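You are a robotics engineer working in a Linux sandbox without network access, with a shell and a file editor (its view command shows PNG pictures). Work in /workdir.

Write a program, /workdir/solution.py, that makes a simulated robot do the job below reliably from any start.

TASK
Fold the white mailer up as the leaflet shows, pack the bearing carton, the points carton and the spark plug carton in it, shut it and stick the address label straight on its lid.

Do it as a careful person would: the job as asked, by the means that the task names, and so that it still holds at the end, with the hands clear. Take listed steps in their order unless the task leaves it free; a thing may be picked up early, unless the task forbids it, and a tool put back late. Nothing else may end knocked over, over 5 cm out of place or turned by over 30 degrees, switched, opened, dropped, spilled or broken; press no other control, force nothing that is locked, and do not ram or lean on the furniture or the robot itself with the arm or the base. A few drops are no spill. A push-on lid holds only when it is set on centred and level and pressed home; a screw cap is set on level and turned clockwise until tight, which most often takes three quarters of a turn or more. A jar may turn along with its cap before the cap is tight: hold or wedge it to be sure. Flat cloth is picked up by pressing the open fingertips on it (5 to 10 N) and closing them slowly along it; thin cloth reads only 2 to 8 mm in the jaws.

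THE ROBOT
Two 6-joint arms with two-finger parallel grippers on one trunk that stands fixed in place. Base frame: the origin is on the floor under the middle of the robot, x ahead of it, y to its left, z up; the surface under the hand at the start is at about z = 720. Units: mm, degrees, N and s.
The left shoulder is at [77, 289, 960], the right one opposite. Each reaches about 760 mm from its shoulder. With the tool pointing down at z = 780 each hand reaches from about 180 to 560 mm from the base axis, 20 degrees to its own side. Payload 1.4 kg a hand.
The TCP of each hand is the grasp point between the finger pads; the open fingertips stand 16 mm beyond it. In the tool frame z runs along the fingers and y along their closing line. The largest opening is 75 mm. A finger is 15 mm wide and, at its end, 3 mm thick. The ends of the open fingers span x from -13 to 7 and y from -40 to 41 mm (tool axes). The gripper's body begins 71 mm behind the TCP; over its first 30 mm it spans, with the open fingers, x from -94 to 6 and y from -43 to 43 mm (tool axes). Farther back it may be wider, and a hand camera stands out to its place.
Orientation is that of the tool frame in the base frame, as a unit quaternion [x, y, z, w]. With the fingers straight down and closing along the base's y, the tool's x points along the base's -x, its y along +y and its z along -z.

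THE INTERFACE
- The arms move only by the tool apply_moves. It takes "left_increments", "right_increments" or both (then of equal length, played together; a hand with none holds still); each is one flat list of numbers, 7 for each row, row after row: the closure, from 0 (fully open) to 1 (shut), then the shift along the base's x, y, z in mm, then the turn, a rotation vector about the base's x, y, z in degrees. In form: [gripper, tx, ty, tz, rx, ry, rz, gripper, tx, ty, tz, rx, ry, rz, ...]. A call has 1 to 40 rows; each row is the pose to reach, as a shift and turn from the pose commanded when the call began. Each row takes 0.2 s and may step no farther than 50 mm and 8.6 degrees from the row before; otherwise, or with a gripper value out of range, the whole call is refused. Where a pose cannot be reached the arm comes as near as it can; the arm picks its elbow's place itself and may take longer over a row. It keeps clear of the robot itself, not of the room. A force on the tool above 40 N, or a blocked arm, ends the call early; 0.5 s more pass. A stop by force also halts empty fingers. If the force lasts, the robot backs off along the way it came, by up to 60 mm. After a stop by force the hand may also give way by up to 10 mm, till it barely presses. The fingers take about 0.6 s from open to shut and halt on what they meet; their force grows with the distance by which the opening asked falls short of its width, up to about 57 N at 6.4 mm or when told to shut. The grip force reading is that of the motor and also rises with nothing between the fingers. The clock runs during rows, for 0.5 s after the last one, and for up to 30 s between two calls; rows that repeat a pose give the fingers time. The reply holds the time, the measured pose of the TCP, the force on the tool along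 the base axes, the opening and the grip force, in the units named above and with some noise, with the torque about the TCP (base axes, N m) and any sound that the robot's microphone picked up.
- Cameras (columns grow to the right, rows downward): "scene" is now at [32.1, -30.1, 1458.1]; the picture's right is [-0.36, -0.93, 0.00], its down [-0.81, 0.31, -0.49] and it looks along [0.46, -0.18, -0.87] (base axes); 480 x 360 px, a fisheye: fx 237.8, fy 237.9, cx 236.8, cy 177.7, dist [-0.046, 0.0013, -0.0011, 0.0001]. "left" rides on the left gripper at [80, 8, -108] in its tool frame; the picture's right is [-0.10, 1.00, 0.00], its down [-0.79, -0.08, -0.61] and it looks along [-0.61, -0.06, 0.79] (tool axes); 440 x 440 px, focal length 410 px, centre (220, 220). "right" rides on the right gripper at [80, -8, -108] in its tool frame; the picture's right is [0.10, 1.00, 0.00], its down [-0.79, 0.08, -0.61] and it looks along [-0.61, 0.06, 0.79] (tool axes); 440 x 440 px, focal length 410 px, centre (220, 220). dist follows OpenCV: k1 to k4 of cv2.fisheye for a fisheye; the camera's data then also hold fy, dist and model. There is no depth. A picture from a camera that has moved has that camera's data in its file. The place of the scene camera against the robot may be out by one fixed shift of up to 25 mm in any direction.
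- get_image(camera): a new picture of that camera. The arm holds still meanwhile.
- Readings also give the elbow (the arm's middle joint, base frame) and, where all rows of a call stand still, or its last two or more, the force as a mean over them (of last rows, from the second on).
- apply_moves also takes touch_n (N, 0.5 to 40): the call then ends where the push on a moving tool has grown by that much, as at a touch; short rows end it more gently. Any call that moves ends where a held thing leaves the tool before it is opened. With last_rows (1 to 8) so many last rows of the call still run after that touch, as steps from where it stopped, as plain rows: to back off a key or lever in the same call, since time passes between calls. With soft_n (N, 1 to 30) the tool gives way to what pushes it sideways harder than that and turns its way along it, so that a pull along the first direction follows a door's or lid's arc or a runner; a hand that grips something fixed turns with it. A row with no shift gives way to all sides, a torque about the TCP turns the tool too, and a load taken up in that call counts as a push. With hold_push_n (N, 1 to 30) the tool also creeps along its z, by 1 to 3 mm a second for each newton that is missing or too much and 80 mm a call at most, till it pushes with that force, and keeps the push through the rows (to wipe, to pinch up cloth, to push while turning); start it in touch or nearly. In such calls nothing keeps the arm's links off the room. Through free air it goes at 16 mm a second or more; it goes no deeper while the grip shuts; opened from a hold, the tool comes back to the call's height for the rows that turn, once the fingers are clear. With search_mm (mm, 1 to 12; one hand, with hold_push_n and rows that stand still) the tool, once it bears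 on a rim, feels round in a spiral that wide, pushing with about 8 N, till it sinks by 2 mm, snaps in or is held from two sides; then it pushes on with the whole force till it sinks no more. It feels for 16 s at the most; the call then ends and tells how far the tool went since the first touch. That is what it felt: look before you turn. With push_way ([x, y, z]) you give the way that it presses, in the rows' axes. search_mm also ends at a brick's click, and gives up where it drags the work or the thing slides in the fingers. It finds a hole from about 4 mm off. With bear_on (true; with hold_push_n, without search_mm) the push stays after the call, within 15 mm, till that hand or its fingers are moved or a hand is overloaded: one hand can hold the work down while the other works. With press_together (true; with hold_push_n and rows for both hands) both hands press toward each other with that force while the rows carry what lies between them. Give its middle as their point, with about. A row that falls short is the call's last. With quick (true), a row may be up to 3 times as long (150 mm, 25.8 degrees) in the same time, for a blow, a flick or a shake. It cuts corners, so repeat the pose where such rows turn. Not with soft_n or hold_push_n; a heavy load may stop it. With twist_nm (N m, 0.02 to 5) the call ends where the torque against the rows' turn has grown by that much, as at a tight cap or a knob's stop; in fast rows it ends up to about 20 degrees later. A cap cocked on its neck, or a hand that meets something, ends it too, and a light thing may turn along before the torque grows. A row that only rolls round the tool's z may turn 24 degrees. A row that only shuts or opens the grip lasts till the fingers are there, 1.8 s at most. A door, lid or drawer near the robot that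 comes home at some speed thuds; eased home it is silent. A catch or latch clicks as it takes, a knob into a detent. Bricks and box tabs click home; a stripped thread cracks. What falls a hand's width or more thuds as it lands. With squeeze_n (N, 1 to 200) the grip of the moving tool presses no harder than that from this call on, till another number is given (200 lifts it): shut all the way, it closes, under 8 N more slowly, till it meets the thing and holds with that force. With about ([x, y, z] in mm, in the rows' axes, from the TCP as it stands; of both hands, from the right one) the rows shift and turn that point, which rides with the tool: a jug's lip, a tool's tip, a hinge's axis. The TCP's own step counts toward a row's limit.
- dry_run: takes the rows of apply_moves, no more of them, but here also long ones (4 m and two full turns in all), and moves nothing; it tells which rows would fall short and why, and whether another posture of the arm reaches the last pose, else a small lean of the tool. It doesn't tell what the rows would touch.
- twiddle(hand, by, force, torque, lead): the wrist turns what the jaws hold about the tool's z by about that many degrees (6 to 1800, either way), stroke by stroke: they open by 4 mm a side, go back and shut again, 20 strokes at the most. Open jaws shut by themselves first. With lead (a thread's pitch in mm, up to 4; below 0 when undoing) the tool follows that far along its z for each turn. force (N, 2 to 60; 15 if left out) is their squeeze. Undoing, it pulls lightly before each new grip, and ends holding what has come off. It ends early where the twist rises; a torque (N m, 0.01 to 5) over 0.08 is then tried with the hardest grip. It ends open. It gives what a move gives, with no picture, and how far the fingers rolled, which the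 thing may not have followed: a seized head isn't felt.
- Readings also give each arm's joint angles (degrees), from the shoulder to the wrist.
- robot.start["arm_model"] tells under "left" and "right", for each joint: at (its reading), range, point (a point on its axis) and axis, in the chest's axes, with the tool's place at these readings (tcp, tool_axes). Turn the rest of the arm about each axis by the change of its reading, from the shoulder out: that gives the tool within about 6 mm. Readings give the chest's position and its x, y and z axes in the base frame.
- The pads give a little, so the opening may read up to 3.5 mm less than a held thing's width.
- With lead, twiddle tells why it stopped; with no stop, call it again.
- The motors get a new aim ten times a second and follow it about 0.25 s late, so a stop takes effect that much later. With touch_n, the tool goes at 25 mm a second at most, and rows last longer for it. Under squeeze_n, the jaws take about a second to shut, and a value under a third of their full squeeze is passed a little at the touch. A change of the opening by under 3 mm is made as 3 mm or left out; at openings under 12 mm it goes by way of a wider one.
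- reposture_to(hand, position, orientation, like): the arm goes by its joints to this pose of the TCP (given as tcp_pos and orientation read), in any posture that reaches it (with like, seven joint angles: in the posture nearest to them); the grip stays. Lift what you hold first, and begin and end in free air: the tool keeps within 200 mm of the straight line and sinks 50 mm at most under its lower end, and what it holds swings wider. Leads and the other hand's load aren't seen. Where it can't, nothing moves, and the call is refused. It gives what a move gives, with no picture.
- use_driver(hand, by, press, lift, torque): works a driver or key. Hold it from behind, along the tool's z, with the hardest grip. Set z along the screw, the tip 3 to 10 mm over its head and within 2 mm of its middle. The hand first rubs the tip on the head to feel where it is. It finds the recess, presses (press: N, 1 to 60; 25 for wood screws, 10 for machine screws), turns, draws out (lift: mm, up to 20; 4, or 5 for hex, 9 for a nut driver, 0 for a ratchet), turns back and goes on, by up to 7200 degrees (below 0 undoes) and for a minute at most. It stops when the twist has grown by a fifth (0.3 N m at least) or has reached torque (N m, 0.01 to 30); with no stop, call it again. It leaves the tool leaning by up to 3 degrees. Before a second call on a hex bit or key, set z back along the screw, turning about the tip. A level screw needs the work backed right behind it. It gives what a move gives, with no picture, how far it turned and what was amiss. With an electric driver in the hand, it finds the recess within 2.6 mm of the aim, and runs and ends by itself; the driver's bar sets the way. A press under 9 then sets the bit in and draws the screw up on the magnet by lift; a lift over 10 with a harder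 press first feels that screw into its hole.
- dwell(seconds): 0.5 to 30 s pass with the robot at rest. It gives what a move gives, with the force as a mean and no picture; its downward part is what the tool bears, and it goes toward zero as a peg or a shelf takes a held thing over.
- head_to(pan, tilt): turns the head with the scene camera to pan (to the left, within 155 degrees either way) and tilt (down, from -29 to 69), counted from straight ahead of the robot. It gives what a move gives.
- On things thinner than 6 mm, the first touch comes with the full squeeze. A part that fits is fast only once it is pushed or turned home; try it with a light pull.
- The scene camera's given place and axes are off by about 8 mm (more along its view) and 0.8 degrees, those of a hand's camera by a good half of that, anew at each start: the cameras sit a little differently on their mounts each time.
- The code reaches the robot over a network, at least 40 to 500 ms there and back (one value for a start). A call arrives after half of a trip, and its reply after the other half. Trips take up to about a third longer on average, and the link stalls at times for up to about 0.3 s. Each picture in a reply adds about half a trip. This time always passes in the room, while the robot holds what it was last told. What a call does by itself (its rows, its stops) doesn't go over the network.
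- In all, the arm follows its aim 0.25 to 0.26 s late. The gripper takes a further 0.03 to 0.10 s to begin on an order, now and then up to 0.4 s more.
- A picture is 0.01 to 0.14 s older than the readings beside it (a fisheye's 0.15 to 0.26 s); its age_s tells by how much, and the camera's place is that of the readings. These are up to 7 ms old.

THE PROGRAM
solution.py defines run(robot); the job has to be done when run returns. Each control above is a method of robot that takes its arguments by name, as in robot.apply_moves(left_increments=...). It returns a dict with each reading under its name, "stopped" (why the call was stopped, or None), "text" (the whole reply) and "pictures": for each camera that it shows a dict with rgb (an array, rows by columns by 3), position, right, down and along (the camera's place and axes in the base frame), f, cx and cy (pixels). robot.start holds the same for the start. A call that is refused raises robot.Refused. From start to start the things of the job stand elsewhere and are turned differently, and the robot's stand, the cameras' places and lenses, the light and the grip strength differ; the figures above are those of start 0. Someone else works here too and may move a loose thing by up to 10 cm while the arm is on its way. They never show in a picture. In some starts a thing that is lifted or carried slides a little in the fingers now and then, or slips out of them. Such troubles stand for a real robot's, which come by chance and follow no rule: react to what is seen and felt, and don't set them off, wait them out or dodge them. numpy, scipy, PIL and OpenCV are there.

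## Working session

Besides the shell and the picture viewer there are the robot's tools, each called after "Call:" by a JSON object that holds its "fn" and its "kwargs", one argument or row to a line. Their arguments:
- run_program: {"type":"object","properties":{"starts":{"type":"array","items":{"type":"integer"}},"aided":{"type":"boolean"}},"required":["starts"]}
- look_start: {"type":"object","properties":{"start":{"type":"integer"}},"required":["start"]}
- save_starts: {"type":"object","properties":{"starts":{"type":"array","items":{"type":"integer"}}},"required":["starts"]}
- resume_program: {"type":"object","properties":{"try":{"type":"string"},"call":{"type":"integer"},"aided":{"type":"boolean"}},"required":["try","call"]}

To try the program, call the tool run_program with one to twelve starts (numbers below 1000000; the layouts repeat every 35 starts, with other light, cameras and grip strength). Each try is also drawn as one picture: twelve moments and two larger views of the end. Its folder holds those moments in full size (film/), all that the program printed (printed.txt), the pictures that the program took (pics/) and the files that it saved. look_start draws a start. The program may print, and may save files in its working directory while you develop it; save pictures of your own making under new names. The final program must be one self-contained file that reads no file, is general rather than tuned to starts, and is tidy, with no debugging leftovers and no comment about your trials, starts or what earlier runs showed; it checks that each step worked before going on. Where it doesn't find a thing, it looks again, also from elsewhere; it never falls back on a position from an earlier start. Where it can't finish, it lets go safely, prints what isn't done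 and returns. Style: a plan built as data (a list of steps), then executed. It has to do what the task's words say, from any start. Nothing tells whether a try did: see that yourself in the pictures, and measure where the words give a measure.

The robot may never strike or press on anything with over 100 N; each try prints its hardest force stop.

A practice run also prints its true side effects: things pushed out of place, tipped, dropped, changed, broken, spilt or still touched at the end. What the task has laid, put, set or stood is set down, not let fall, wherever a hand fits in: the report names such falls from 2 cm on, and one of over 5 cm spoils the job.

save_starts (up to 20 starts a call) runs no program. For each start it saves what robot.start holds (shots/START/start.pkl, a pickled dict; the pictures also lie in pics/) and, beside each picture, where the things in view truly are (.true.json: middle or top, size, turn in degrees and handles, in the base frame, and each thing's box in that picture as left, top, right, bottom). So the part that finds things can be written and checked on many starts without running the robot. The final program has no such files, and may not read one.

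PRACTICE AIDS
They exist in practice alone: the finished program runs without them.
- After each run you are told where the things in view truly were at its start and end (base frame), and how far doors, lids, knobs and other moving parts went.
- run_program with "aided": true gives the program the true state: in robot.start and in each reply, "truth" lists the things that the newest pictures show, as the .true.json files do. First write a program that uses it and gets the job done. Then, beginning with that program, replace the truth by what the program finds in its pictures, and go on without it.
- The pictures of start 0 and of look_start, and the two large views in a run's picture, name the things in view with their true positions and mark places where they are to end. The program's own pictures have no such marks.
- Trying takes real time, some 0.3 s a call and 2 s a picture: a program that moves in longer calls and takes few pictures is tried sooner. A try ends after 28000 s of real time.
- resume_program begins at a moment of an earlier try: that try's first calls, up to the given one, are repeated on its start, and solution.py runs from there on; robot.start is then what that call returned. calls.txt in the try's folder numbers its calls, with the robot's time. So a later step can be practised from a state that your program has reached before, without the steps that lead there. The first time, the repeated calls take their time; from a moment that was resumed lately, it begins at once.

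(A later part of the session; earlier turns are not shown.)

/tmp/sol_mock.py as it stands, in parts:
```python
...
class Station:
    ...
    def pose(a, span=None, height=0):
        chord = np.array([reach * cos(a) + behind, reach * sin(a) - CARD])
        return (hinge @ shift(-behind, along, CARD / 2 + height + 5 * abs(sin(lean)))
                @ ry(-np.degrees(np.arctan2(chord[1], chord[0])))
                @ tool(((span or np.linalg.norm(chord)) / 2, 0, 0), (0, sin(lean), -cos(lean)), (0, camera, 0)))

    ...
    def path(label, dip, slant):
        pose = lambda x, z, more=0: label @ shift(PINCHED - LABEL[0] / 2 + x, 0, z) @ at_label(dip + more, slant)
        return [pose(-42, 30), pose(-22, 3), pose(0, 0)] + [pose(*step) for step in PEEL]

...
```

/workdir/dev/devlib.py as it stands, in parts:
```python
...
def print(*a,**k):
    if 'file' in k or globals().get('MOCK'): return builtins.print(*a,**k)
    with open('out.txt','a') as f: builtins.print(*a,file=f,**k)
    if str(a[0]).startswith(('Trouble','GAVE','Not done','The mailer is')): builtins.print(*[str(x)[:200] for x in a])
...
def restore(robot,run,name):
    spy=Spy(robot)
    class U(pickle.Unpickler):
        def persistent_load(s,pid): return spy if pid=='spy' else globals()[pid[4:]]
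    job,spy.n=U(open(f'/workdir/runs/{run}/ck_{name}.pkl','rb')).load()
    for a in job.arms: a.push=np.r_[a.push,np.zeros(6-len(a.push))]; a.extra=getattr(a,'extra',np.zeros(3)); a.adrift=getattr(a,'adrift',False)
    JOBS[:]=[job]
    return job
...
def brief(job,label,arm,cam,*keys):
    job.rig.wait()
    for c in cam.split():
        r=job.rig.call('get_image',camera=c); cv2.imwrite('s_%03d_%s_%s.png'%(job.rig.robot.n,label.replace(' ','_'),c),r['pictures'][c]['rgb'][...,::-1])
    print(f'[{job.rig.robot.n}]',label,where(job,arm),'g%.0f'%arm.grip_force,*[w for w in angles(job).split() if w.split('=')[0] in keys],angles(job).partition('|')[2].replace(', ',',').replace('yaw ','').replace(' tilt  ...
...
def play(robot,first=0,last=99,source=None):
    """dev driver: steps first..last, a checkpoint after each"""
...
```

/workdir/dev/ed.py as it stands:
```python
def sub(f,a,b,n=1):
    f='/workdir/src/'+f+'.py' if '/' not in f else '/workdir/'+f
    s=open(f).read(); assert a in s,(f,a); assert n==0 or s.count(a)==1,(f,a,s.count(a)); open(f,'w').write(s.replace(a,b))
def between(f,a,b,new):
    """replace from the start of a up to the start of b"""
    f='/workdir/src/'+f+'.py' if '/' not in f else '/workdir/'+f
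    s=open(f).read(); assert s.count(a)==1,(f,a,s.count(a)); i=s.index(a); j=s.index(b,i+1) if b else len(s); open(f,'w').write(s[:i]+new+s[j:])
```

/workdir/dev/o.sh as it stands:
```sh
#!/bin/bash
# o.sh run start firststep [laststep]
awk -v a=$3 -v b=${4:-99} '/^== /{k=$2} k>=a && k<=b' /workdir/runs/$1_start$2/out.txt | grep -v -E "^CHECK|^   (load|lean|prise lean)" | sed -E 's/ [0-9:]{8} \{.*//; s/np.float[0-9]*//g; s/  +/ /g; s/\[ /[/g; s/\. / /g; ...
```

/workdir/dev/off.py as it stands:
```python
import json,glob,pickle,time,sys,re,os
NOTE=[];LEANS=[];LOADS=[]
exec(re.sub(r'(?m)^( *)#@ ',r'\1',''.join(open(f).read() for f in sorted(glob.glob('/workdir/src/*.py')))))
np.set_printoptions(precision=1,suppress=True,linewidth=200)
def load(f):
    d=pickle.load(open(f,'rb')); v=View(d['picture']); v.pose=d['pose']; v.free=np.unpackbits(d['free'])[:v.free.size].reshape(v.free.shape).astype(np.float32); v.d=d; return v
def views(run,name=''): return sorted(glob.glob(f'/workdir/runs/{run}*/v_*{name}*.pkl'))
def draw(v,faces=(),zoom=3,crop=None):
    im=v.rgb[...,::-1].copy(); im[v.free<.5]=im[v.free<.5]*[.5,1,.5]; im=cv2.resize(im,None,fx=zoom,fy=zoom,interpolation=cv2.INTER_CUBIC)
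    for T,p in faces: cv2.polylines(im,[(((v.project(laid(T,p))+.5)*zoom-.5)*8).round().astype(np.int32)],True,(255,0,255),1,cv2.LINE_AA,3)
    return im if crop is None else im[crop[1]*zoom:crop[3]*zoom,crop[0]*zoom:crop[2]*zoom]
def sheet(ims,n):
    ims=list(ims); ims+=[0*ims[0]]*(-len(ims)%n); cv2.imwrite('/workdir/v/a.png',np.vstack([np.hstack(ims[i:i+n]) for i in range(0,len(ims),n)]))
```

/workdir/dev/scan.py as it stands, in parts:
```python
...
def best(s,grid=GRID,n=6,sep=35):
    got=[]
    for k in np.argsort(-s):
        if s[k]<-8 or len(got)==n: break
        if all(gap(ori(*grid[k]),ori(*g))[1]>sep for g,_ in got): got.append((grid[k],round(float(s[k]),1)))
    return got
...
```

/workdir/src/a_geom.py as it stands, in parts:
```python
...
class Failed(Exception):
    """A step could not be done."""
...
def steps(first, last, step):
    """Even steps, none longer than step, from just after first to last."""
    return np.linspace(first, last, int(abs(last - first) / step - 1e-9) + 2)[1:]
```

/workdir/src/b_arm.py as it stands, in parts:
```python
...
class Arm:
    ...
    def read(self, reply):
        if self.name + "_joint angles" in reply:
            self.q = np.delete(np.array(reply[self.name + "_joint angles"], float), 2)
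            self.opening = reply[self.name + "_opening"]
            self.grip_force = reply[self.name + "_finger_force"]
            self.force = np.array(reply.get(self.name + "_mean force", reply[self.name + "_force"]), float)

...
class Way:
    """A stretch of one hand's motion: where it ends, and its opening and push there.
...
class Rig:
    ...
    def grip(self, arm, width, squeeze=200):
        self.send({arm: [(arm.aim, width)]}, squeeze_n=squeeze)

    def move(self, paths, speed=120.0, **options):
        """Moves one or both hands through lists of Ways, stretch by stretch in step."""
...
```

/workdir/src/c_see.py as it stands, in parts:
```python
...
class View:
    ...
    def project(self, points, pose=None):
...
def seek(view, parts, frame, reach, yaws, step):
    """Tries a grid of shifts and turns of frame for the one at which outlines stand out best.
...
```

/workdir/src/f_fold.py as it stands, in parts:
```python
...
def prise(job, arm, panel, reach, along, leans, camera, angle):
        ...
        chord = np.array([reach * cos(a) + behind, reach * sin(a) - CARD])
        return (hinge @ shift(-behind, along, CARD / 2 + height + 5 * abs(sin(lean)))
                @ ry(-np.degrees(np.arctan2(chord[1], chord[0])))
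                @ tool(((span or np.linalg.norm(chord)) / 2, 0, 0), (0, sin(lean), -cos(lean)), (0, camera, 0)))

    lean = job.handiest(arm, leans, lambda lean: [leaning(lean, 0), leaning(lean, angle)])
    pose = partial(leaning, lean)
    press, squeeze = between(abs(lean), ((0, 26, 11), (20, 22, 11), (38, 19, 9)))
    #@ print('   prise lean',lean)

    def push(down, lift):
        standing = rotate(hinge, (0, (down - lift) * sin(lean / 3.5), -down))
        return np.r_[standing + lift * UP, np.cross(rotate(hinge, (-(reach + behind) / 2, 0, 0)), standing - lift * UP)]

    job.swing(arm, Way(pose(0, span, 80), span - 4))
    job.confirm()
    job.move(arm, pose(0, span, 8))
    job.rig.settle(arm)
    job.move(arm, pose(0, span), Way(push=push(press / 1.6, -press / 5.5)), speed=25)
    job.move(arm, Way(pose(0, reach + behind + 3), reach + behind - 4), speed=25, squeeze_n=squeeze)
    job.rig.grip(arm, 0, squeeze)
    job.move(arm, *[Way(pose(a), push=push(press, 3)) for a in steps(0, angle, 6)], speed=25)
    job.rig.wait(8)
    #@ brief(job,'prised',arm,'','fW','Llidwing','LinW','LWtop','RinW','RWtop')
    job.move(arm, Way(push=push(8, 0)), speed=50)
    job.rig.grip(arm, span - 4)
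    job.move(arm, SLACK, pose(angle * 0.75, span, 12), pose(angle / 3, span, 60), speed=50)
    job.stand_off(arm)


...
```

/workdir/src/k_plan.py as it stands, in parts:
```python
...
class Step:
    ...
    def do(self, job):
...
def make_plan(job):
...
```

```bash
cd /workdir; cat dev/build.sh; nproc; cat >> dev/devlib.py <<'EOF'

def auto(robot):
    """the checkpoint whose time matches this resumed start"""
    import glob
    t=robot.start['t']; best=None
    if t<0.5: return None,0
    for f in sorted(glob.glob('/workdir/runs/*/out.txt')):
        d=os.path.dirname(f)
        if not os.path.exists(d+'/calls.txt') or not glob.glob(d+'/ck_*'): continue
        T={int(l.split()[0]):float(l.split()[1]) for l in open(d+'/calls.txt') if l[0].isdigit()}
        for name,n in re.findall(r'CHECKPOINT (\S+) call (\d+)',open(f).read()):
            if int(n) in T and (best is None or abs(T[int(n)]-t)<=best[0]): best=abs(T[int(n)]-t),os.path.basename(d),name
    print('RESUMED',best)
    return best[1:],int(re.search(r'\d+',best[2]).group())+1
def popped(default=None):
    import fcntl
    with open('/workdir/dev/queue.txt','r+') as f:
        fcntl.flock(f,fcntl.LOCK_EX); L=f.read().splitlines(); f.seek(0); f.truncate(); f.write('\n'.join(L[1:]))
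    print('PARAMS',L[:1]); return eval(L[0]) if L else default
X={}
def go(robot,last=99,count=None):
    source,first=auto(robot)
    return play(robot,first,last if count is None else first+count-1,source)
EOF
cd dev; python3 - <<'EOF'
from ed import *
sub('f_fold',"""    #@ print('   prise lean',lean)
""","""    #@ press,squeeze=X.get('ps',(press,squeeze))
""")
sub('f_fold',"""    job.rig.grip(arm, 0, squeeze)
    job.move(arm, *[Way(pose(a), push=push(press, 3)) for a in steps(0, angle, 6)], speed=25)
""","""    job.rig.grip(arm, 0, squeeze)
    #@ brief(job,'caught',arm,'')
    #@ for a in steps(0,angle,6) if X else (): job.move(arm,Way(pose(a), push=push(press, 3)),speed=25); brief(job,'%d'%a,arm,'','fW','RinW','LinW','Llidwing')
    #@ if X: raise Failed('x')
    job.move(arm, *[Way(pose(a), push=push(press, 3)) for a in steps(0, angle, 6)], speed=25)
""")
EOF
cd ..; cat > dev/x.py <<'EOF'
def run(robot):
    X.update(popped()); source,first=auto(robot); job=restore(robot,*source); job.assume={}
    try: make_plan(job)[first].do(job)
    except Failed as e: print(e)
EOF
dev/build.sh dev/x.py; printf "dict(ps=(26,14))\ndict(ps=(26,18))\ndict(ps=(22,15))\n" > dev/queue.txt
```

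```text
#!/bin/bash
cd /workdir; cat src/*.py dev/devlib.py dev/shape.py $1 | sed -E 's/^( *)#@ /\1/' > solution.py; python3 -m py_compile solution.py
2
```

Call:
{"fn": "resume_program", "kwargs": {
  "try": "079_start8",
  "call": 288,
  "aided": true
}}

```text
start 8: the program ran to its end; ended at 609 s after 29 calls; force stops 0; side effects: pk mailer front is still touched; picture: runs/080_start8/film.png
truly, at the start (base frame, mm): white mailer middle [432.0, -30.0, 721.0], turned -124.0 degrees; bearing carton middle [396.0, 324.0, 729.0], turned -97.0 degrees; white mailer inside top [436.0, -32.0, 723.0], turned -124.0 degrees; points carton middle [379.0, -433.0, 730.0], turned -64.0 degrees; spark plug carton middle [384.0, 237.0, 732.0], turned -154.0 degrees; address label middle [504.0, -406.0, 795.0], turned -52.0 degrees; white mailer right inner wall middle [321.0, -197.0, 721.0], turned to 0.0 degrees (shut 90.0, open 0.0); white mailer front wall middle [356.0, 21.0, 721.0], turned to 0.0 degrees (shut 90.0, open 0.0); white mailer right wall top middle [339.0, -169.0, 721.0], turned to 0.0 degrees (shut 90.0, open 0.0); white mailer right back ear middle [437.0, -186.0, 721.0], turned to 0.0 degrees (shut 90.0, open 0.0); white mailer right outer wall middle [358.0, -141.0, 721.0], turned to 0.0 degrees (shut 90.0, open 0.0); white mailer left front ear middle [428.0, 126.0, 721.0], turned to -0.0 degrees (shut 90.0, open 0.0); white mailer right lid wing middle [521.0, -227.0, 721.0], turned to 0.0 degrees (shut 90.0, open 0.0); white mailer right front ear middle [286.0, -85.0, 721.0], turned to -0.0 degrees (shut 90.0, open 0.0); white mailer left outer wall middle [507.0, 82.0, 721.0], turned to 0.0 degrees (shut 90.0,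 open 0.0); label feeder middle [534.0, -383.0, 757.0], turned -52.0 degrees
truly, at the end (base frame, mm): white mailer middle [397.0, 18.0, 722.0], turned -90.0 degrees; white mailer inside top [401.0, 18.0, 723.0], turned -90.0 degrees; points carton middle [379.0, -433.0, 730.0], turned -64.0 degrees; spark plug carton middle [532.0, 337.0, 732.0], turned 180.0 degrees; address label middle [504.0, -406.0, 795.0], turned -52.0 degrees; white mailer front wall middle [306.0, 19.0, 722.0], turned to 1.1 degrees (shut 90.0, open 0.0); white mailer left front ear middle [308.0, 147.0, 722.0], turned to 0.0 degrees (shut 90.0, open 0.0); white mailer left outer wall middle [398.0, 152.0, 722.0], turned to 0.0 degrees (shut 90.0, open 0.0); white mailer left wall top middle [399.0, 186.0, 722.0], turned to -0.3 degrees (shut 90.0, open 0.0); white mailer back wall middle [489.0, 18.0, 722.0], turned to -0.1 degrees (shut 90.0, open 0.0); white mailer left inner wall middle [399.0, 218.0, 731.0], turned to 19.0 degrees (shut 90.0, open 0.0); white mailer left back ear middle [489.0, 145.0, 722.0], turned to 0.0 degrees (shut 90.0, open 0.0); white mailer right front ear middle [306.0, -108.0, 722.0], turned to 0.0 degrees (shut 90.0, open 0.0); white mailer right outer wall middle [396.0, -116.0, 722.0], turned to 0.1 degrees (shut 90.0, open 0.0); white mailer right wall top middle [396.0, -149.0, 722.0], turned to 0.2 degrees (shut 90.0, open 0.0); white mailer right back ear middle [487.0, -110.0, 722.0], turned to 0.0 degrees (shut 90.0, open 0.0)
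truly, parts that move: white mailer right inner wall turns from 90 (shut) to 0 (open) degrees: 0 at the start, 0 to 39.8 on the way, 19.2 at the end; white mailer front wall turns from 90 (shut) to 0 (open) degrees: 0 at the start, 0 to 16.1 on the way, 1.1 at the end; white mailer right wall top turns from 90 (shut) to 0 (open) degrees: 0 at the start, 0 to 3.6 on the way, 0.2 at the end; white mailer right back ear turns from 90 (shut) to 0 (open) degrees: 0 at the start, 0 to 0.1 on the way, 0 at the end; white mailer right outer wall turns from 90 (shut) to 0 (open) degrees: 0 at the start, -0.1 to 0.1 on the way, 0.1 at the end; white mailer left front ear turns from 90 (shut) to 0 (open) degrees: -0 at the start, -0 to -0 on the way, 0 at the end; white mailer right lid wing turns from 90 (shut) to 0 (open) degrees: 0 at the start, 0 to 0 on the way, 0 at the end; white mailer right front ear turns from 90 (shut) to 0 (open) degrees: -0 at the start, -0 to -0 on the way, 0 at the end
```

Call:
{"fn": "resume_program", "kwargs": {
  "try": "079_start8",
  "call": 288,
  "aided": true
}}

```text
start 8: the program ran to its end; ended at 604 s after 24 calls; force stops 0; side effects: pk mailer front is still touched; picture: runs/081_start8/film.png
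truly, at the start (base frame, mm): white mailer middle [432.0, -30.0, 721.0], turned -124.0 degrees; bearing carton middle [396.0, 324.0, 729.0], turned -97.0 degrees; white mailer inside top [436.0, -32.0, 723.0], turned -124.0 degrees; points carton middle [379.0, -433.0, 730.0], turned -64.0 degrees; spark plug carton middle [384.0, 237.0, 732.0], turned -154.0 degrees; address label middle [504.0, -406.0, 795.0], turned -52.0 degrees; white mailer right inner wall middle [321.0, -197.0, 721.0], turned to 0.0 degrees (shut 90.0, open 0.0); white mailer front wall middle [356.0, 21.0, 721.0], turned to 0.0 degrees (shut 90.0, open 0.0); white mailer right wall top middle [339.0, -169.0, 721.0], turned to 0.0 degrees (shut 90.0, open 0.0); white mailer right back ear middle [437.0, -186.0, 721.0], turned to 0.0 degrees (shut 90.0, open 0.0); white mailer right outer wall middle [358.0, -141.0, 721.0], turned to 0.0 degrees (shut 90.0, open 0.0); white mailer left front ear middle [428.0, 126.0, 721.0], turned to -0.0 degrees (shut 90.0, open 0.0); white mailer right lid wing middle [521.0, -227.0, 721.0], turned to 0.0 degrees (shut 90.0, open 0.0); white mailer right front ear middle [286.0, -85.0, 721.0], turned to -0.0 degrees (shut 90.0, open 0.0); white mailer left outer wall middle [507.0, 82.0, 721.0], turned to 0.0 degrees (shut 90.0, open 0.0); label feeder middle [534.0, -383.0, 757.0], turned -52.0 degrees
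truly, at the end (base frame, mm): white mailer middle [408.0, 18.0, 721.0], turned -91.0 degrees; bearing carton middle [396.0, 324.0, 729.0], turned -97.0 degrees; points carton middle [379.0, -433.0, 730.0], turned -64.0 degrees; spark plug carton middle [532.0, 337.0, 732.0], turned 180.0 degrees; address label middle [504.0, -406.0, 795.0], turned -52.0 degrees; white mailer front wall middle [319.0, 20.0, 734.0], turned to 25.1 degrees (shut 90.0, open 0.0); white mailer left front ear middle [322.0, 147.0, 734.0], turned to 0.0 degrees (shut 90.0, open 0.0); white mailer left outer wall middle [410.0, 152.0, 722.0], turned to 0.0 degrees (shut 90.0, open 0.0); white mailer right front ear middle [317.0, -107.0, 734.0], turned to 0.0 degrees (shut 90.0, open 0.0); white mailer left inner wall middle [412.0, 218.0, 731.0], turned to 19.0 degrees (shut 90.0, open 0.0); white mailer back wall middle [500.0, 16.0, 722.0], turned to -0.0 degrees (shut 90.0, open 0.0); white mailer left back ear middle [501.0, 144.0, 722.0], turned to 0.0 degrees (shut 90.0, open 0.0); white mailer right outer wall middle [405.0, -116.0, 722.0], turned to 0.0 degrees (shut 90.0, open 0.0); white mailer right wall top middle [404.0, -150.0, 722.0], turned to 0.3 degrees (shut 90.0, open 0.0); white mailer right back ear middle [496.0, -111.0, 722.0], turned to 0.0 degrees (shut 90.0, open 0.0); white mailer right inner wall middle [404.0, -181.0, 732.0], turned to 19.2 degrees (shut 90.0, open 0.0)
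truly, parts that move: white mailer right inner wall turns from 90 (shut) to 0 (open) degrees: 0 at the start, 0 to 19.2 on the way, 19.2 at the end; white mailer front wall turns from 90 (shut) to 0 (open) degrees: 0 at the start, 0 to 25.1 on the way, 25.1 at the end; white mailer right wall top turns from 90 (shut) to 0 (open) degrees: 0 at the start, 0 to 0.3 on the way, 0.3 at the end; white mailer right back ear turns from 90 (shut) to 0 (open) degrees: 0 at the start, 0 to 0 on the way, 0 at the end; white mailer right outer wall turns from 90 (shut) to 0 (open) degrees: 0 at the start, 0 to 0 on the way, 0 at the end; white mailer left front ear turns from 90 (shut) to 0 (open) degrees: -0 at the start, -0 to -0 on the way, 0 at the end; white mailer right lid wing turns from 90 (shut) to 0 (open) degrees: 0 at the start, 0 to 0 on the way, 0 at the end; white mailer right front ear turns from 90 (shut) to 0 (open) degrees: -0 at the start, -0 to -0 on the way, 0 at the end
```

```bash
cd /workdir; ls runs | tail -3; for d in $(ls -d runs/08*); do grep -v "^\[.*\] at" $d/out.txt | sed -E 's/  +/ /g' | cut -c1-110; done
```

```text
079_start8
080_start8
081_start8
PARAMS ['dict(ps=(26,14))']
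RESUMED (0.0, '079_start8', 's4')
[307] caught l [-47.6 -91.3 -1.2] F[ 2.6 -1.1 20.8] w63 g17 
[309] 5 l [-47.8 -92.1 1.2] F[ 1.4 1. 21.8] w63 g15 fW=6 LinW=19 [408,18,722] -91
[311] 11 l [-47.3 -91.3 4.2] F[ 1.5 0.4 22.1] w63 g14 fW=11 LinW=19 [408,18,721] -91
[313] 16 l [-46.5 -89.7 7.1] F[ 0.8 0.5 21.8] w62 g12 fW=16 LinW=19 [408,18,721] -91
[315] 22 l [-43.9 -79. 3.4] F[ 1.4 4.1 18.9] w22 g0 fW=1 LinW=19 [403,18,722] -91
[317] 28 l [-43.7 -77. -0.1] F[ 0.3 3.7 16.5] w0 g46 fW=1 LinW=19 [397,18,722] -90
x
PARAMS ['dict(ps=(26,18))']
RESUMED (0.0, '079_start8', 's4')
[302] caught l [-47.1 -91. -1.7] F[ 2.8 -1.1 21.5] w64 g16 
[304] 5 l [-46.8 -91. 1.5] F[ 1.5 0.8 21.6] w64 g15 fW=6 LinW=19 RinW=19 [408,18,722] -91
[306] 11 l [-46.7 -92.3 4.3] F[ 1.6 0.8 21.8] w60 g11 fW=12 LinW=19 RinW=19 [408,18,722] -91
[308] 16 l [-46.4 -91.8 6.5] F[ 1.4 0.8 21.9] w58 g16 fW=16 LinW=19 RinW=19 [408,18,721] -91
[310] 22 l [-46.5 -91.3 9.1] F[ 0.7 0.4 21.4] w58 g16 fW=21 LinW=19 RinW=19 [408,18,721] -91
[312] 28 l [-46.9 -90.1 11.4] F[ 0.8 0. 21.4] w58 g16 fW=25 LinW=19 RinW=19 [408,18,721] -91
x
```

```bash
cd /workdir; printf "dict(ps=(26,23))\n" > dev/queue.txt
```

```text
(no output)
```

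Call:
{"fn": "resume_program", "kwargs": {
  "try": "079_start8",
  "call": 288,
  "aided": true
}}

```text
start 8: the program ran to its end; ended at 604 s after 24 calls; force stops 0; side effects: pk mailer front is still touched; picture: runs/082_start8/film.png
truly, at the start (base frame, mm): white mailer middle [432.0, -30.0, 721.0], turned -124.0 degrees; bearing carton middle [396.0, 324.0, 729.0], turned -97.0 degrees; white mailer inside top [436.0, -32.0, 723.0], turned -124.0 degrees; points carton middle [379.0, -433.0, 730.0], turned -64.0 degrees; spark plug carton middle [384.0, 237.0, 732.0], turned -154.0 degrees; address label middle [504.0, -406.0, 795.0], turned -52.0 degrees; white mailer right inner wall middle [321.0, -197.0, 721.0], turned to 0.0 degrees (shut 90.0, open 0.0); white mailer front wall middle [356.0, 21.0, 721.0], turned to 0.0 degrees (shut 90.0, open 0.0); white mailer right wall top middle [339.0, -169.0, 721.0], turned to 0.0 degrees (shut 90.0, open 0.0); white mailer right back ear middle [437.0, -186.0, 721.0], turned to 0.0 degrees (shut 90.0, open 0.0); white mailer right outer wall middle [358.0, -141.0, 721.0], turned to 0.0 degrees (shut 90.0, open 0.0); white mailer left front ear middle [428.0, 126.0, 721.0], turned to -0.0 degrees (shut 90.0, open 0.0); white mailer right lid wing middle [521.0, -227.0, 721.0], turned to 0.0 degrees (shut 90.0, open 0.0); white mailer right front ear middle [286.0, -85.0, 721.0], turned to -0.0 degrees (shut 90.0, open 0.0); white mailer left outer wall middle [507.0, 82.0, 721.0], turned to 0.0 degrees (shut 90.0, open 0.0); label feeder middle [534.0, -383.0, 757.0], turned -52.0 degrees
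truly, at the end (base frame, mm): white mailer middle [408.0, 18.0, 721.0], turned -91.0 degrees; bearing carton middle [396.0, 324.0, 729.0], turned -97.0 degrees; points carton middle [379.0, -433.0, 730.0], turned -64.0 degrees; spark plug carton middle [532.0, 337.0, 732.0], turned 180.0 degrees; address label middle [504.0, -406.0, 795.0], turned -52.0 degrees; white mailer front wall middle [319.0, 20.0, 734.0], turned to 25.4 degrees (shut 90.0, open 0.0); white mailer left front ear middle [323.0, 147.0, 734.0], turned to 0.0 degrees (shut 90.0, open 0.0); white mailer left outer wall middle [411.0, 152.0, 722.0], turned to 0.0 degrees (shut 90.0, open 0.0); white mailer right front ear middle [318.0, -107.0, 734.0], turned to 0.0 degrees (shut 90.0, open 0.0); white mailer left inner wall middle [412.0, 218.0, 731.0], turned to 19.0 degrees (shut 90.0, open 0.0); white mailer back wall middle [500.0, 16.0, 721.0], turned to -0.0 degrees (shut 90.0, open 0.0); white mailer left back ear middle [501.0, 144.0, 722.0], turned to 0.0 degrees (shut 90.0, open 0.0); white mailer right outer wall middle [406.0, -116.0, 722.0], turned to 0.1 degrees (shut 90.0, open 0.0); white mailer right wall top middle [405.0, -150.0, 722.0], turned to 0.3 degrees (shut 90.0, open 0.0); white mailer right back ear middle [496.0, -111.0, 722.0], turned to 0.0 degrees (shut 90.0, open 0.0); white mailer right inner wall middle [404.0, -181.0, 732.0], turned to 19.2 degrees (shut 90.0, open 0.0)
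truly, parts that move: white mailer right inner wall turns from 90 (shut) to 0 (open) degrees: 0 at the start, 0 to 19.2 on the way, 19.2 at the end; white mailer front wall turns from 90 (shut) to 0 (open) degrees: 0 at the start, 0 to 25.4 on the way, 25.4 at the end; white mailer right wall top turns from 90 (shut) to 0 (open) degrees: 0 at the start, 0 to 0.3 on the way, 0.3 at the end; white mailer right back ear turns from 90 (shut) to 0 (open) degrees: 0 at the start, 0 to 0 on the way, 0 at the end; white mailer right outer wall turns from 90 (shut) to 0 (open) degrees: 0 at the start, 0 to 0.1 on the way, 0.1 at the end; white mailer left front ear turns from 90 (shut) to 0 (open) degrees: -0 at the start, -0 to -0 on the way, 0 at the end; white mailer right lid wing turns from 90 (shut) to 0 (open) degrees: 0 at the start, 0 to 0 on the way, 0 at the end; white mailer right front ear turns from 90 (shut) to 0 (open) degrees: -0 at the start, -0 to -0 on the way, 0 at the end
```

```bash
cd /workdir; for d in $(ls -d runs/082*); do grep -v "^\[.*\] at" $d/out.txt | sed -E 's/  +/ /g' | cut -c1-110; done; W=150 dev/o.sh 079 20 6 10
```

```text
PARAMS ['dict(ps=(26,23))']
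RESUMED (0.0, '079_start8', 's4')
[302] caught l [-45.4 -93.9 -0.6] F[ 2.3 -1.4 21.4] w56 g21 
[304] 5 l [-45.5 -94.6 1.3] F[ 1.7 0.5 21.8] w56 g20 fW=6 LinW=19 RinW=19 [408,18,722] -91
[306] 11 l [-45.6 -94. 4. ] F[ 2. 0.4 21.9] w56 g20 fW=11 LinW=19 RinW=19 [408,18,722] -91
[308] 16 l [-44.9 -92.6 6.6] F[ 1.8 0.4 22.4] w56 g20 fW=16 LinW=19 RinW=19 [408,18,722] -91
[310] 22 l [-45.2 -91.7 9.9] F[ 1.4 0.4 21.9] w56 g19 fW=21 LinW=19 RinW=19 [408,18,721] -91
[312] 28 l [-45.7 -90.8 12.2] F[ 1.2 0.1 21.6] w56 g19 fW=25 LinW=19 RinW=19 [408,18,721] -91
x
== 6 fold the front wall up
[377] at [404 120] -77.4 share 1.00 err [-2.1 3.6 0.6]
[402] front l [-39.3 4.4 30.3] F[0.3 -1.6 10.4] w23 g0 fW=158 [407,116,721] -78
[410] at [404 119] -77.5 share 0.99 err [-3.4 3.3 0.5] f=95 LfE=-40/-40 RfE=-40/-40
== 7 lift the left wing's edge
[413] at [404 119] -77.5 share 0.98 err [-3.4 3.3 0.5]
[428] prised l [-112.6 190.6 20.1] F[0.2 -0.8 19.4] w47 g11 LinW=19 Llidwing=32 LWtop=0 [407,117,722] -78
[434] at [403 117] -78.3 share 0.99 err [-3.3 2.8 0.7] Lwing=14
== 8 fold the back wall up
[447] at [402 118] -78.5 share 0.98 err [-3.7 2.7 0.5]
[460] under l [-123.1 185.3 13.8] F[-0.5 -0.2 0.6] w29 g0 bW=0 fW=95 Llidwing=13 lid=0 [406,115,721] -79
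[478] pinch l [-87.7 119.8 107.3] F[0.1 0.5 0.1] w3 g29 bW=62 fW=95 Llidwing=21 lid=2 [407,114,721] -80
[493] 138 l [-93.7 -29.5 74.5] F[-1.2 0.7 5.8] w2 g28 bW=140 fW=95 Llidwing=-13 lid=6 [402,116,721] -80
[505] pressed r [48.3 24 27.3] F[2.4 4.1 13.2] w0 g42 bW=146 fW=95 Llidwing=-11 lid=-6 [401,114,721] -80
[509] returned l [-88.9 45 119.9] F[1.2 -1.4 0.9] w2 g27 bW=97 Llidwing=0 lid=1 [403,111,722] -79
[516] at [398 115] -76.8 share 0.99 err [-3.4 2.9 0.2] Lwing=0/-0 b=87 lid=0 LbE=-10/-11 RbE=-10
== 9 fold the left ears in
[520] at [398 115] -76.9 share 0.99 err [-3.4 2.9 0.1]
 aside spark plug carton [340.8 413.2 720 ] 18 -> [340 460] 40 left 12 24
 close look spark plug carton [-84.3 40.4 -4.2] -1.4 ((0.20843098), (0.9444444444444444))
Trouble as I tried to fold the left ears in: the spark plug carton has been moved.
[537] at [397 115] -76.9 share 0.98 err [-3.5 2.9 0.1]
[540] at [398 115] -76.9 share 0.98 err [-3.5 2.8 0.1]
[561] at [413 90] -83.2 share 0.98 err [-3.1 3.3 0.8]
[564] at [413 91] -83.3 share 0.99 err [-3.3 3.9 0.7]
[576] at [413 91] -83.3 share 0.99 err [-3.2 3.7 0.7]
[595] back ear l [-59.6 50.3 36.8] F[-0.3 -0.7 -1.1] w0 g39 bW=70 fW=90 LbE=150 LfE=-40 RfE=-40 [416,87,721] -84
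[617] front ear l [-60.3 -45.9 33.3] F[-0.8 -0.8 0.8] w0 g39 bW=70 fW=82 LbE=89 LfE=160 RbE=-11 RfE=-40 [417,87,721] -84
[624] at [414 90] -83.4 share 0.98 err [-3.3 3.2 0.6] LfE=94/96 LbE=91
== 10 roll the left wall over
[628] at [414 90] -83.4 share 0.97 err [-3.2 3.2 0.6]
[631] at [413 91] -83.6 share 0.99 err [-3.5 4.1 0.4] f=90/82
[643] at [413 91] -83.5 share 0.94 err [-3.6 3.5 0.5] f=89/82
[647] nudged l [-88.7 -63.9 39.4] F[-0.6 -2.2 1.8] w0 g38 bW=70 fW=92 LbE=89 LfE=96 RbE=-11 RfE=-40 [417,87,721] -84
[651] nudged l [-90.6 52.4 32.4] F[-1.4 1.6 -1.4] w0 g39 bW=59 fW=92 LbE=112 LfE=96 RbE=-8 RfE=-40 [417,87,721] -84
[653] walls l [-157.3 83.7 94.7] F[0.1 0.7 -0.8] w0 g39 bW=64 fW=92 LbE=89 RbE=-8 RfE=-40 [417,87,721] -84
[676] up l [-118.8 -2.3 76.2] F[-1.1 1.1 0.4] w52 g0 bW=64 fW=92 LinW=27 LoutW=90 LWtop=6 [418,87,721] -84
[681] 7.0 [-87.9 81.7] l [-110.9 -0.5 70.3] F[-4.1 1.4 3.5] w52 g0 bW=64 fW=92 LinW=38 LoutW=91 LWtop=14 [418,87,721] -84
[684] 8.5 [-86.4 81.5] l [-109.9 -0.4 69.1] F[-4.4 1.7 3 ] w52 g0 bW=64 fW=92 LinW=39 LoutW=91 LWtop=17 [418,87,721] -84
[687] 10.0 [-85.2 80.6] l [-108.3 -0.3 68.9] F[-4.3 1.7 3.3] w52 g0 bW=64 fW=92 LinW=39 LoutW=91 LWtop=20 [418,87,721] -84
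[690] 11.5 [-84.3 79.8] l [-107 -1.5 68.2] F[-3.6 2.2 3.4] w52 g0 bW=64 fW=92 LinW=39 LoutW=91 LWtop=23 [418,87,721] -84
[693] 13.0 [-77.1 80.3] l [-100 -7.4 67 ] F[-3.2 2 3.4] w52 g0 bW=64 fW=92 LinW=39 LoutW=91 LWtop=29 [418,87,721] -84
[696] 3.9 [-56 66.3] l [-79.5 -11.3 54.9] F[-4 -3.8 5.8] w52 g1 bW=64 fW=92 LinW=66 LoutW=91 LWtop=30 [418,87,721] -84
[699] 3.8 [-57.3 60.1] l [-80.2 -10.2 49.1] F[-6.4 -5.7 10.3] w50 g4 bW=65 fW=92 LinW=86 LoutW=91 LWtop=18 [418,87,721] -84
[702] 4.6 [-57.4 57.8] l [-79.8 -10 48.2] F[-8.1 -6.7 14.2] w50 g3 bW=65 fW=92 LinW=89 LoutW=91 LWtop=17 [418,87,721] -84
[705] 5.6 [-57 57.2] l [-79.4 -9.1 47.2] F[-8.7 -7.2 16.4] w50 g4 bW=66 fW=92 LinW=92 LoutW=91 LWtop=15 [418,87,721] -84
[708] 6.8 [-56.4 56.8] l [-79.6 -8.3 46.6] F[-8.8 -7.4 17.4] w50 g4 bW=66 fW=92 LinW=93 LoutW=91 LWtop=15 [418,87,721] -84
[711] 7.8 [-56.8 56.2] l [-79.5 -7.8 46.1] F[-8.5 -6.9 17.7] w50 g4 bW=66 fW=92 LinW=94 LoutW=91 LWtop=15 [418,87,721] -84
 [712] STOP stopped in row 1 (left hand): the held thing left the tool; the commanded pose is now the measured one
[716] 8.7 [-56.7 54.7] l [-78.9 -7.8 44.4] F[-8.5 -7.1 19.4] w50 g4 bW=67 fW=92 LinW=97 LoutW=91 LWtop=14 [418,87,721] -84
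[719] 9.7 [-56.3 53.7] l [-79.1 -7 44 ] F[-8 -8.1 20.8] w49 g6 bW=68 fW=92 LinW=99 LoutW=91 LWtop=14 [418,87,721] -84
[722] 10.6 [-57.1 51.8] l [-80.8 -6.7 42.3] F[-7.5 -7.6 20.9] w45 g40 bW=69 fW=92 LinW=105 LoutW=90 LWtop=13 [418,87,721] -84
[725] 10.9 [-54.4 47.5] l [-78.4 -2.8 38.2] F[-5.2 -6 16.9] w50 g33 bW=70 fW=92 LinW=107 LoutW=90 LWtop=13 [418,87,721] -84
[728] 11.4 [-56.6 44.2] l [-79.6 -2.6 36.7] F[-6.4 -6.8 20.2] w47 g30 bW=72 fW=92 LinW=107 LoutW=90 LWtop=16 [418,87,721] -84
[731] 12.2 [-59.4 41.8] l [-81 -2.1 35.5] F[-4.6 -6.9 19.7] w44 g28 bW=73 fW=92 LinW=109 LoutW=90 LWtop=20 [418,87,721] -84
[734] 12.9 [-62.3 39.3] l [-83.2 -2.5 33.5] F[-3 -7.3 21 ] w40 g24 bW=75 fW=92 LinW=110 LoutW=89 LWtop=24 [418,87,721] -84
[737] 13.5 [-66.2 36.4] l [-85.6 -0.5 32.7] F[-2.2 -6.8 21 ] w37 g10 bW=76 fW=92 LinW=111 LoutW=89 LWtop=28 [418,87,721] -84
[740] 14.0 [-71.4 33.4] l [-88.3 0.2 30.4] F[-2.1 -7.1 21.6] w32 g9 bW=78 fW=92 LinW=112 LoutW=89 LWtop=34 [418,87,721] -84
[743] 14.0 [-76 30.2] l [-90.1 2 24 ] F[-1.1 -5.3 19.6] w28 g6 bW=79 fW=92 LinW=114 LoutW=90 LWtop=41 [418,87,721] -84
[746] 12.1 [-84.8 14.6] l [-95.9 0.9 10.1] F[1.4 0.5 4.2] w22 g1 bW=81 fW=91 LinW=122 LoutW=90 LWtop=47 [418,88,721] -84
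[748] rolled l [-96.3 0.1 9.3] F[1.7 0.5 2.1] w22 g1 bW=82 fW=91 LinW=122 LoutW=90 LWtop=47 [418,88,721] -84
 [749] STOP stopped in row 1 (left hand): the held thing left the tool; the commanded pose is now the measured one
[758] down8 l [-108.9 -9.5 9.6] F[0.7 -0.2 6.1] w9 g20 bW=82 fW=91 LinW=120 LoutW=90 LWtop=59 [414,95,721] -83
[761] down14 l [-108.4 -8.8 9.6] F[0.5 -1.2 12.2] w9 g19 bW=82 fW=91 LinW=120 LoutW=90 LWtop=60 [414,95,721] -83
[764] down20 l [-107.9 -8.1 9.8] F[0.6 -2.8 15.4] w9 g19 bW=82 fW=91 LinW=119 LoutW=90 LWtop=60 [414,95,721] -83
[767] down24 l [-107.8 -7.3 10.1] F[1.1 -3.6 20.9] w9 g19 bW=83 fW=91 LinW=119 LoutW=90 LWtop=61 [414,95,721] -83
[770] down28 l [-107.7 -7.3 9.7] F[0.6 -4.3 22.7] w9 g18 bW=83 fW=91 LinW=118 LoutW=90 LWtop=61 [414,95,721] -83
[778] at [411 98] -82.9 share 0.98 err [-3 2.9 0.1] Lin=96/74 Lout=55/52 Ltop=6/35
Trouble as I tried to roll the left wall over: the left outer stands at 55 degrees.
GAVE UP roll the left wall over
[782] failed l [-371.4 -39.4 187.1] F[0.9 -1.5 -0.8] w30 r [364 -130.5 186.1] F[-0.5 -0 -0.8] w0 | LinW=74 Llidwing=0 LoutW=52 RbE=-8 RfE=-40 RinW=20 
```

```bash
cd /workdir; grep -l "rolled" runs/0[4-7]*/printed.txt | tail -8; f=$(grep -l "click" runs/0[4-6]*/printed.txt | tail -1); echo $f; grep -E "^\[" $f | sed -E 's/  +/ /g; s/\. / /g; s/\.\]/]/g; s/\[ /[/g' | grep -A24 " up " | cut -c1-140 | head -50
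```

```text
runs/053_start18/printed.txt
runs/054_start18/printed.txt
runs/055_start18/printed.txt
runs/058_start18/printed.txt
runs/058_start18/printed.txt
[550] up r [119.5 -0.3 76.7] F[1 1.1 1.5] w52 g0 bW=89 fW=91 RinW=31 RoutW=91 RWtop=8 [429,15,721] -89
[578] rolled r [92.9 -4.3 24.4] F[2.2 -2.1 3.1] w32 g1 bW=89 fW=91 RinW=50 RoutW=90 RWtop=98 [429,15,721] -89
[586] down8 r [103.8 -2.5 23.5] F[0.9 -1.8 12.4] w9 g21 bW=89 fW=91 RinW=105 RoutW=90 RWtop=75 [429,15,721] -89
[589] down14 r [104.7 -1.9 21.8] F[0.8 -2.8 16.5] w9 g21 bW=89 fW=91 RinW=104 RoutW=90 RWtop=77 [429,15,721] -89
[592] down20 r [104.4 -1.5 21.1] F[0.5 -3.2 22 ] w9 g21 bW=89 fW=91 RinW=101 RoutW=90 RWtop=80 [430,15,721] -89
[597] side done r [100.1 -40.3 104 ] F[-0.8 1.5 -0.4] w30 g0 bW=89 fW=91 RinW=100 RoutW=90 RWtop=80 [430,15,721] -89
[601] sides | | [430, 14, 721] yaw -89 tilt 0
```

```bash
cd /workdir; for r in 053 054 055 056 057 058; do echo $r; grep -E "^\[" runs/${r}_start18/printed.txt | sed -E 's/  +/ /g; s/\. / /g; s/\.\]/]/g; s/\[ /[/g; s/ \[4[0-9]+,.*//' | cut -c1-130 | head -${N:-60} | grep -E "ear|nudg|walls|[0-9]\.[0-9] " | grep -E "^\[[0-9]+\] ([a-z ]*ear|nudg|walls|[0-9]+\.[0-9] )" | head -22; done 2>&1 | head -70
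```

```text
053
054
055
056
057
058
[502] back ear r [60.9 47.2 34.5] F[0.7 -1.3 -1.6] w0 g42 bW=89 fW=91 LfE=90 RbE=172
[524] front ear r [60.7 -45.4 32.5] F[0.8 -1 1.2] w0 g43 bW=89 fW=91 LfE=90 RbE=103 RfE=161
[528] ears l [-10 2.4 9.1] F[-3.9 -4.8 25 ] w0 r [166.3 -44.9 93.3] F[-0.3 1.6 -1.2] w0 | bW=89 fW=91 LfE=90 LinW=100 LoutW=90 LWt
```

```bash
cd /workdir; grep -n -E "LWtop=(2[5-9]|[3-9][0-9])" runs/04[0-9]_start18/printed.txt runs/05[0-7]_start18/printed.txt | cut -d: -f1 | uniq -c | tr '\n' ' '; echo; for r in 052 055; do sed -E 's/  +/ /g; s/\. / /g; s/\.\]/]/g; s/\[ /[/g; s/ \[4[0-9]+,.*//' runs/${r}_start18/printed.txt | grep -E "^\[" | cut -c1-125 | head -26; done
```

```text
      5 runs/044_start18/printed.txt       7 runs/045_start18/printed.txt      11 runs/049_start18/printed.txt       4 runs/050_start18/printed.txt       6 runs/052_start18/printed.txt      13 runs/053_start18/printed.txt      11 runs/054_start18/printed.txt      11 runs/055_start18/printed.txt       7 runs/056_start18/printed.txt      13 runs/057_start18/printed.txt 
[393] up l [-97.6 -1.5 86.9] F[-0.6 1.6 -0.1] w0 g42 LinW=25 LoutW=86 LWtop=5
[397] low l [-93.6 -2.2 82.5] F[-1.2 0 2.5] w0 g43 LinW=26 LoutW=90 LWtop=6
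[399] t8 F6 l [-90.3 -2.4 81 ] F[-5.4 -1.6 1.8] w0 g42 LinW=31 LoutW=90 LWtop=11
[401] t12 F8 l [-88.6 -2 78.9] F[-6.6 -1 2.4] w0 g43 LinW=36 LoutW=90 LWtop=16
[403] t20 F10 l [-75.6 -4.7 77.6] F[-4.5 -0.7 3.1] w0 g42 LinW=37 LoutW=90 LWtop=35
[405] t35 F11 l [-62.9 -8.5 69.8] F[-1.6 0.2 2.6] w0 g42 LinW=38 LoutW=90 LWtop=54
[407] t50 F11 l [-68.2 -12.4 57.2] F[-0.5 0.6 3.1] w0 g42 LinW=41 LoutW=84 LWtop=79
[409] t65 F11 l [-70.3 -12.1 52.5] F[1.4 0.4 5.1] w0 g42 LinW=59 LoutW=85 LWtop=72
[411] t80 F11 l [-80.1 -17.8 39.7] F[4 1.1 4.8] w0 g42 LinW=88 LoutW=89 LWtop=76
[413] end l [-80.4 -17.6 39.7] F[3.6 1.3 5.4] w0 g42 LinW=88 LoutW=89 LWtop=76
[393] up l [-119.8 -2.7 74 ] F[-0.7 1.3 0.6] w52 g0 bW=88 fW=92 LinW=27 LoutW=87 LWtop=6
[427] rolled l [-85.7 0.9 23.7] F[-0.4 -1.9 2.3] w25 g0 bW=88 fW=91 LinW=77 LoutW=89 LWtop=83
[431] 14 l [-86.3 -0.6 23 ] F[-2.5 -3.1 5.5] w18 g35 bW=88 fW=91 LinW=87 LoutW=89 LWtop=81
[435] squeezed l [-94.3 1.1 22.7] F[0.4 -1.7 6.1] w8 g55 bW=88 fW=91 LinW=111 LoutW=90 LWtop=69
[440] side done l [-100.1 -41.7 101.1] F[0.9 1.7 -0.3] w30 g0 bW=88 fW=91 LinW=109 LoutW=90 LWtop=69
```

```bash
cd /workdir; for s in 3 11; do W=150 dev/o.sh 079 $s 9 9 | tail -6; done; s=11; a=$(grep "back ear l" runs/079_start$s/out.txt | sed -E 's/^\[([0-9]+).*/\1/'); awk -v n=$a '$1>n && $1<n+22' runs/079_start$s/moves.txt | sed -E 's/  +/ /g; s/\. / /g; s/\.\]/]/g; s/ w0.*//'; ls runs/079_start11/s_* runs/079_start3/s_* runs/079_start20/s_* | xargs -n1 basename | tr '\n' ' '
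```

```text
[569] back ear l [-60.2 49.6 37 ] F[-0.6 -0.5 -1.1] w0 g43 bW=70 fW=94 LbE=152 LfE=-40 RbE=-14 RfE=-40 [413,11,721] -91
[591] front ear l [-58.4 -49.2 35.1] F[-2.1 -3.5 2.2] w0 g43 bW=72 fW=97 LbE=90 LfE=19 RbE=-14 RfE=-40 [432,4,721] -101
[598] at [430 9] -100.4 share 0.73 err [-1.9 5.3 0.6] LfE=94/4 LbE=-59
Trouble as I tried to fold the left ears in: the left back ear stands at -59 degrees.
GAVE UP fold the left ears in
[602] failed l [-353.3 -166.9 190.7] F[0.4 0.1 -0.9] w0 r [374.1 -35.1 190.4] F[-0.3 0.2 -1 ] w0 | LfE=4 LinW=18 LoutW=0 RbE=-14 RfE=-40 RinW=20 Rlidw
[443] at [415 72] -86.6 share 0.99 err [10.7 1.4 0.4]
[446] at [414 73] -86.6 share 0.97 err [10.3 1.6 0.4]
[458] at [415 72] -86.6 share 0.98 err [10.6 1.4 0.4]
[477] back ear l [-60.1 50.8 37.7] F[-1.1 -0.7 -1 ] w0 g38 bW=71 fW=94 LbE=152 LfE=-39 RbE=-14 RfE=-39 [404,71,721] -87
[499] front ear l [-58.9 -41.2 36.2] F[-2.3 -2.7 2.7] w0 g38 bW=71 fW=105 LbE=90 LfE=8 RbE=-14 RfE=-39 [421,66,722] -96
[506] at [432 68] -95.2 share 0.73 err [10.8 1.5 0.8] LfE=94/4 LbE=90
478 l want[-120 25 32] miss[ 0 5 -0] push[0 0 0]
479 l want[-181 0 77] miss[-2 7 -2] push[0 0 0]
480 l want[-111 -102 32] miss[-2 -5 -3] push[0 0 0]
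481 l want[-121 -97 32] miss[ 0 0 -1] push[0 0.3 0.5]
482 l want[-129 -91 32] miss[ 0 -2 -2] push[-0.3 0.1 1.1]
483 l want[-136 -83 32] miss[-0 -2 -2] push[-0.6 0 1.7]
484 l want[-140 -73 32] miss[-1 3 -0] push[-0.6 0.1 2 ]
485 l want[-141 -63 32] miss[-1 5 2] push[-0.8 -0.3 2.4]
486 l want[-141 -53 32] miss[0 2 2] push[-0.8 -0.7 2.5]
487 l want[-137 -43 32] miss[0 0 1] push[-0.8 -0.9 2.3]
488 l want[-131 -34 32] miss[ -1 -10 -3] push[-0.9 -0.9 2.3]
489 l want[-123 -27 32] miss[ -4 -21 -7] push[-0.1 0.2 1.9]
490 l want[-114 -22 32] miss[-6 -0 -4] push[1.6 2.3 1.1]
491 l want[-104 -20 32] miss[-9 -8 -5] push[2.1 1.9 0.9]
492 l want[-94 -20 32] miss[ 1 -9 -5] push[2.5 1.7 0.3]
493 l want[-83 -23 32] miss[-5 -5 -2] push[1.8 2.2 1 ]
494 l want[-74 -28 32] miss[-5 0 0] push[2.2 2 0.5]
495 l want[-67 -36 32] miss[1 2 4] push[ 2.6 1.5 -0.1]
496 l want[-62 -45 32] miss[3 4 4] push[ 2.6 1.3 -0.7]
s_328_front_left.png s_383_under_left.png s_428_pressed_scene.png s_477_back_ear_left.png s_499_front_ear_left.png s_606_rolled_left.png s_636_failed_scene.png s_637_failed_left.png s_638_failed_right.png s_402_front_left.png s_460_under_left.png s_505_pressed_scene.png s_595_back_ear_left.png s_617_front_ear_left.png s_748_rolled_left.png s_780_failed_scene.png s_781_failed_left.png s_782_failed_right.png s_417_front_left.png s_475_under_left.png s_520_pressed_scene.png s_569_back_ear_left.png s_591_front_ear_left.png s_600_failed_scene.png s_601_failed_left.png s_602_failed_right.png 
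```

```bash
cd /workdir; python3 - <<'EOF'
import cv2,numpy as np
f=['runs/079_start11/s_477_back_ear_left.png','runs/079_start11/s_499_front_ear_left.png','runs/079_start20/s_617_front_ear_left.png']
cv2.imwrite('v/a.png',np.hstack([cv2.imread(x) for x in f]))
EOF
grep -E "ear|wall" runs/079_start11/printed.txt | head -3; ls runs/079_start11/ | grep -v -E "^(v_|ck_|s_|map)"
```

```text
Trouble as I tried to roll the left wall over: the left outer stands at 12 degrees.
GAVE UP roll the left wall over
calls.txt
film
film.png
log.txt
moves.txt
out.txt
pics
printed.txt
solution.py
```

View /workdir/v/a.png

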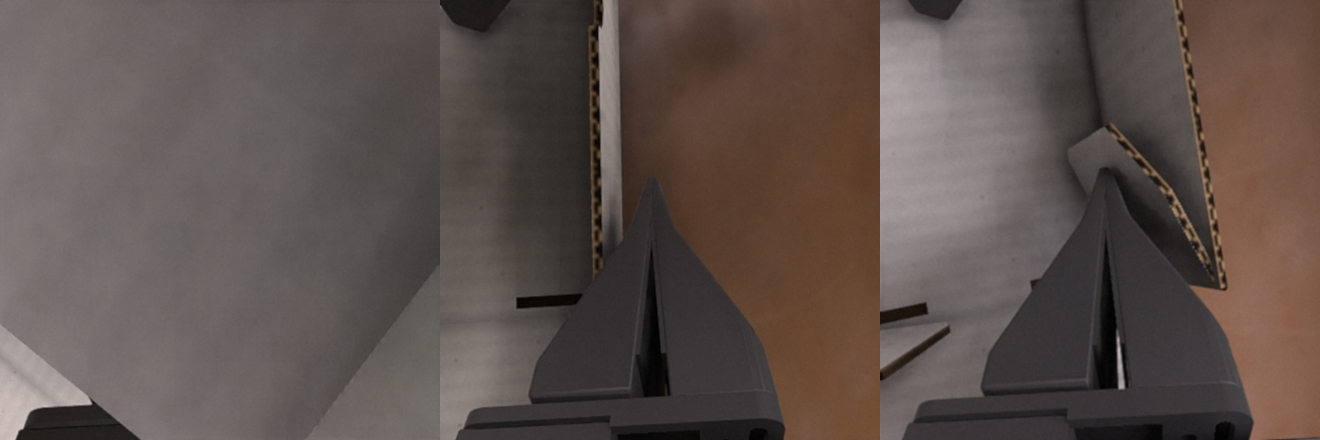

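```bash
cd /workdir; cat > dev/t.py <<'EOF'
from off import *
ims=[]
for f in ('079_start11/v_0506','079_start20/v_0624','079_start3/v_0598'):
    v=load(glob.glob('/workdir/runs/'+f+'*')[0]); c=v.project(v.d['frame'][:3,3]).astype(int)
    ims.append(draw(v,[],4,(c[0]-80,c[1]-70,c[0]+40,c[1]+40)))
sheet(ims,3)
EOF
cd dev; python3 t.py
```

```text
(no output)
```

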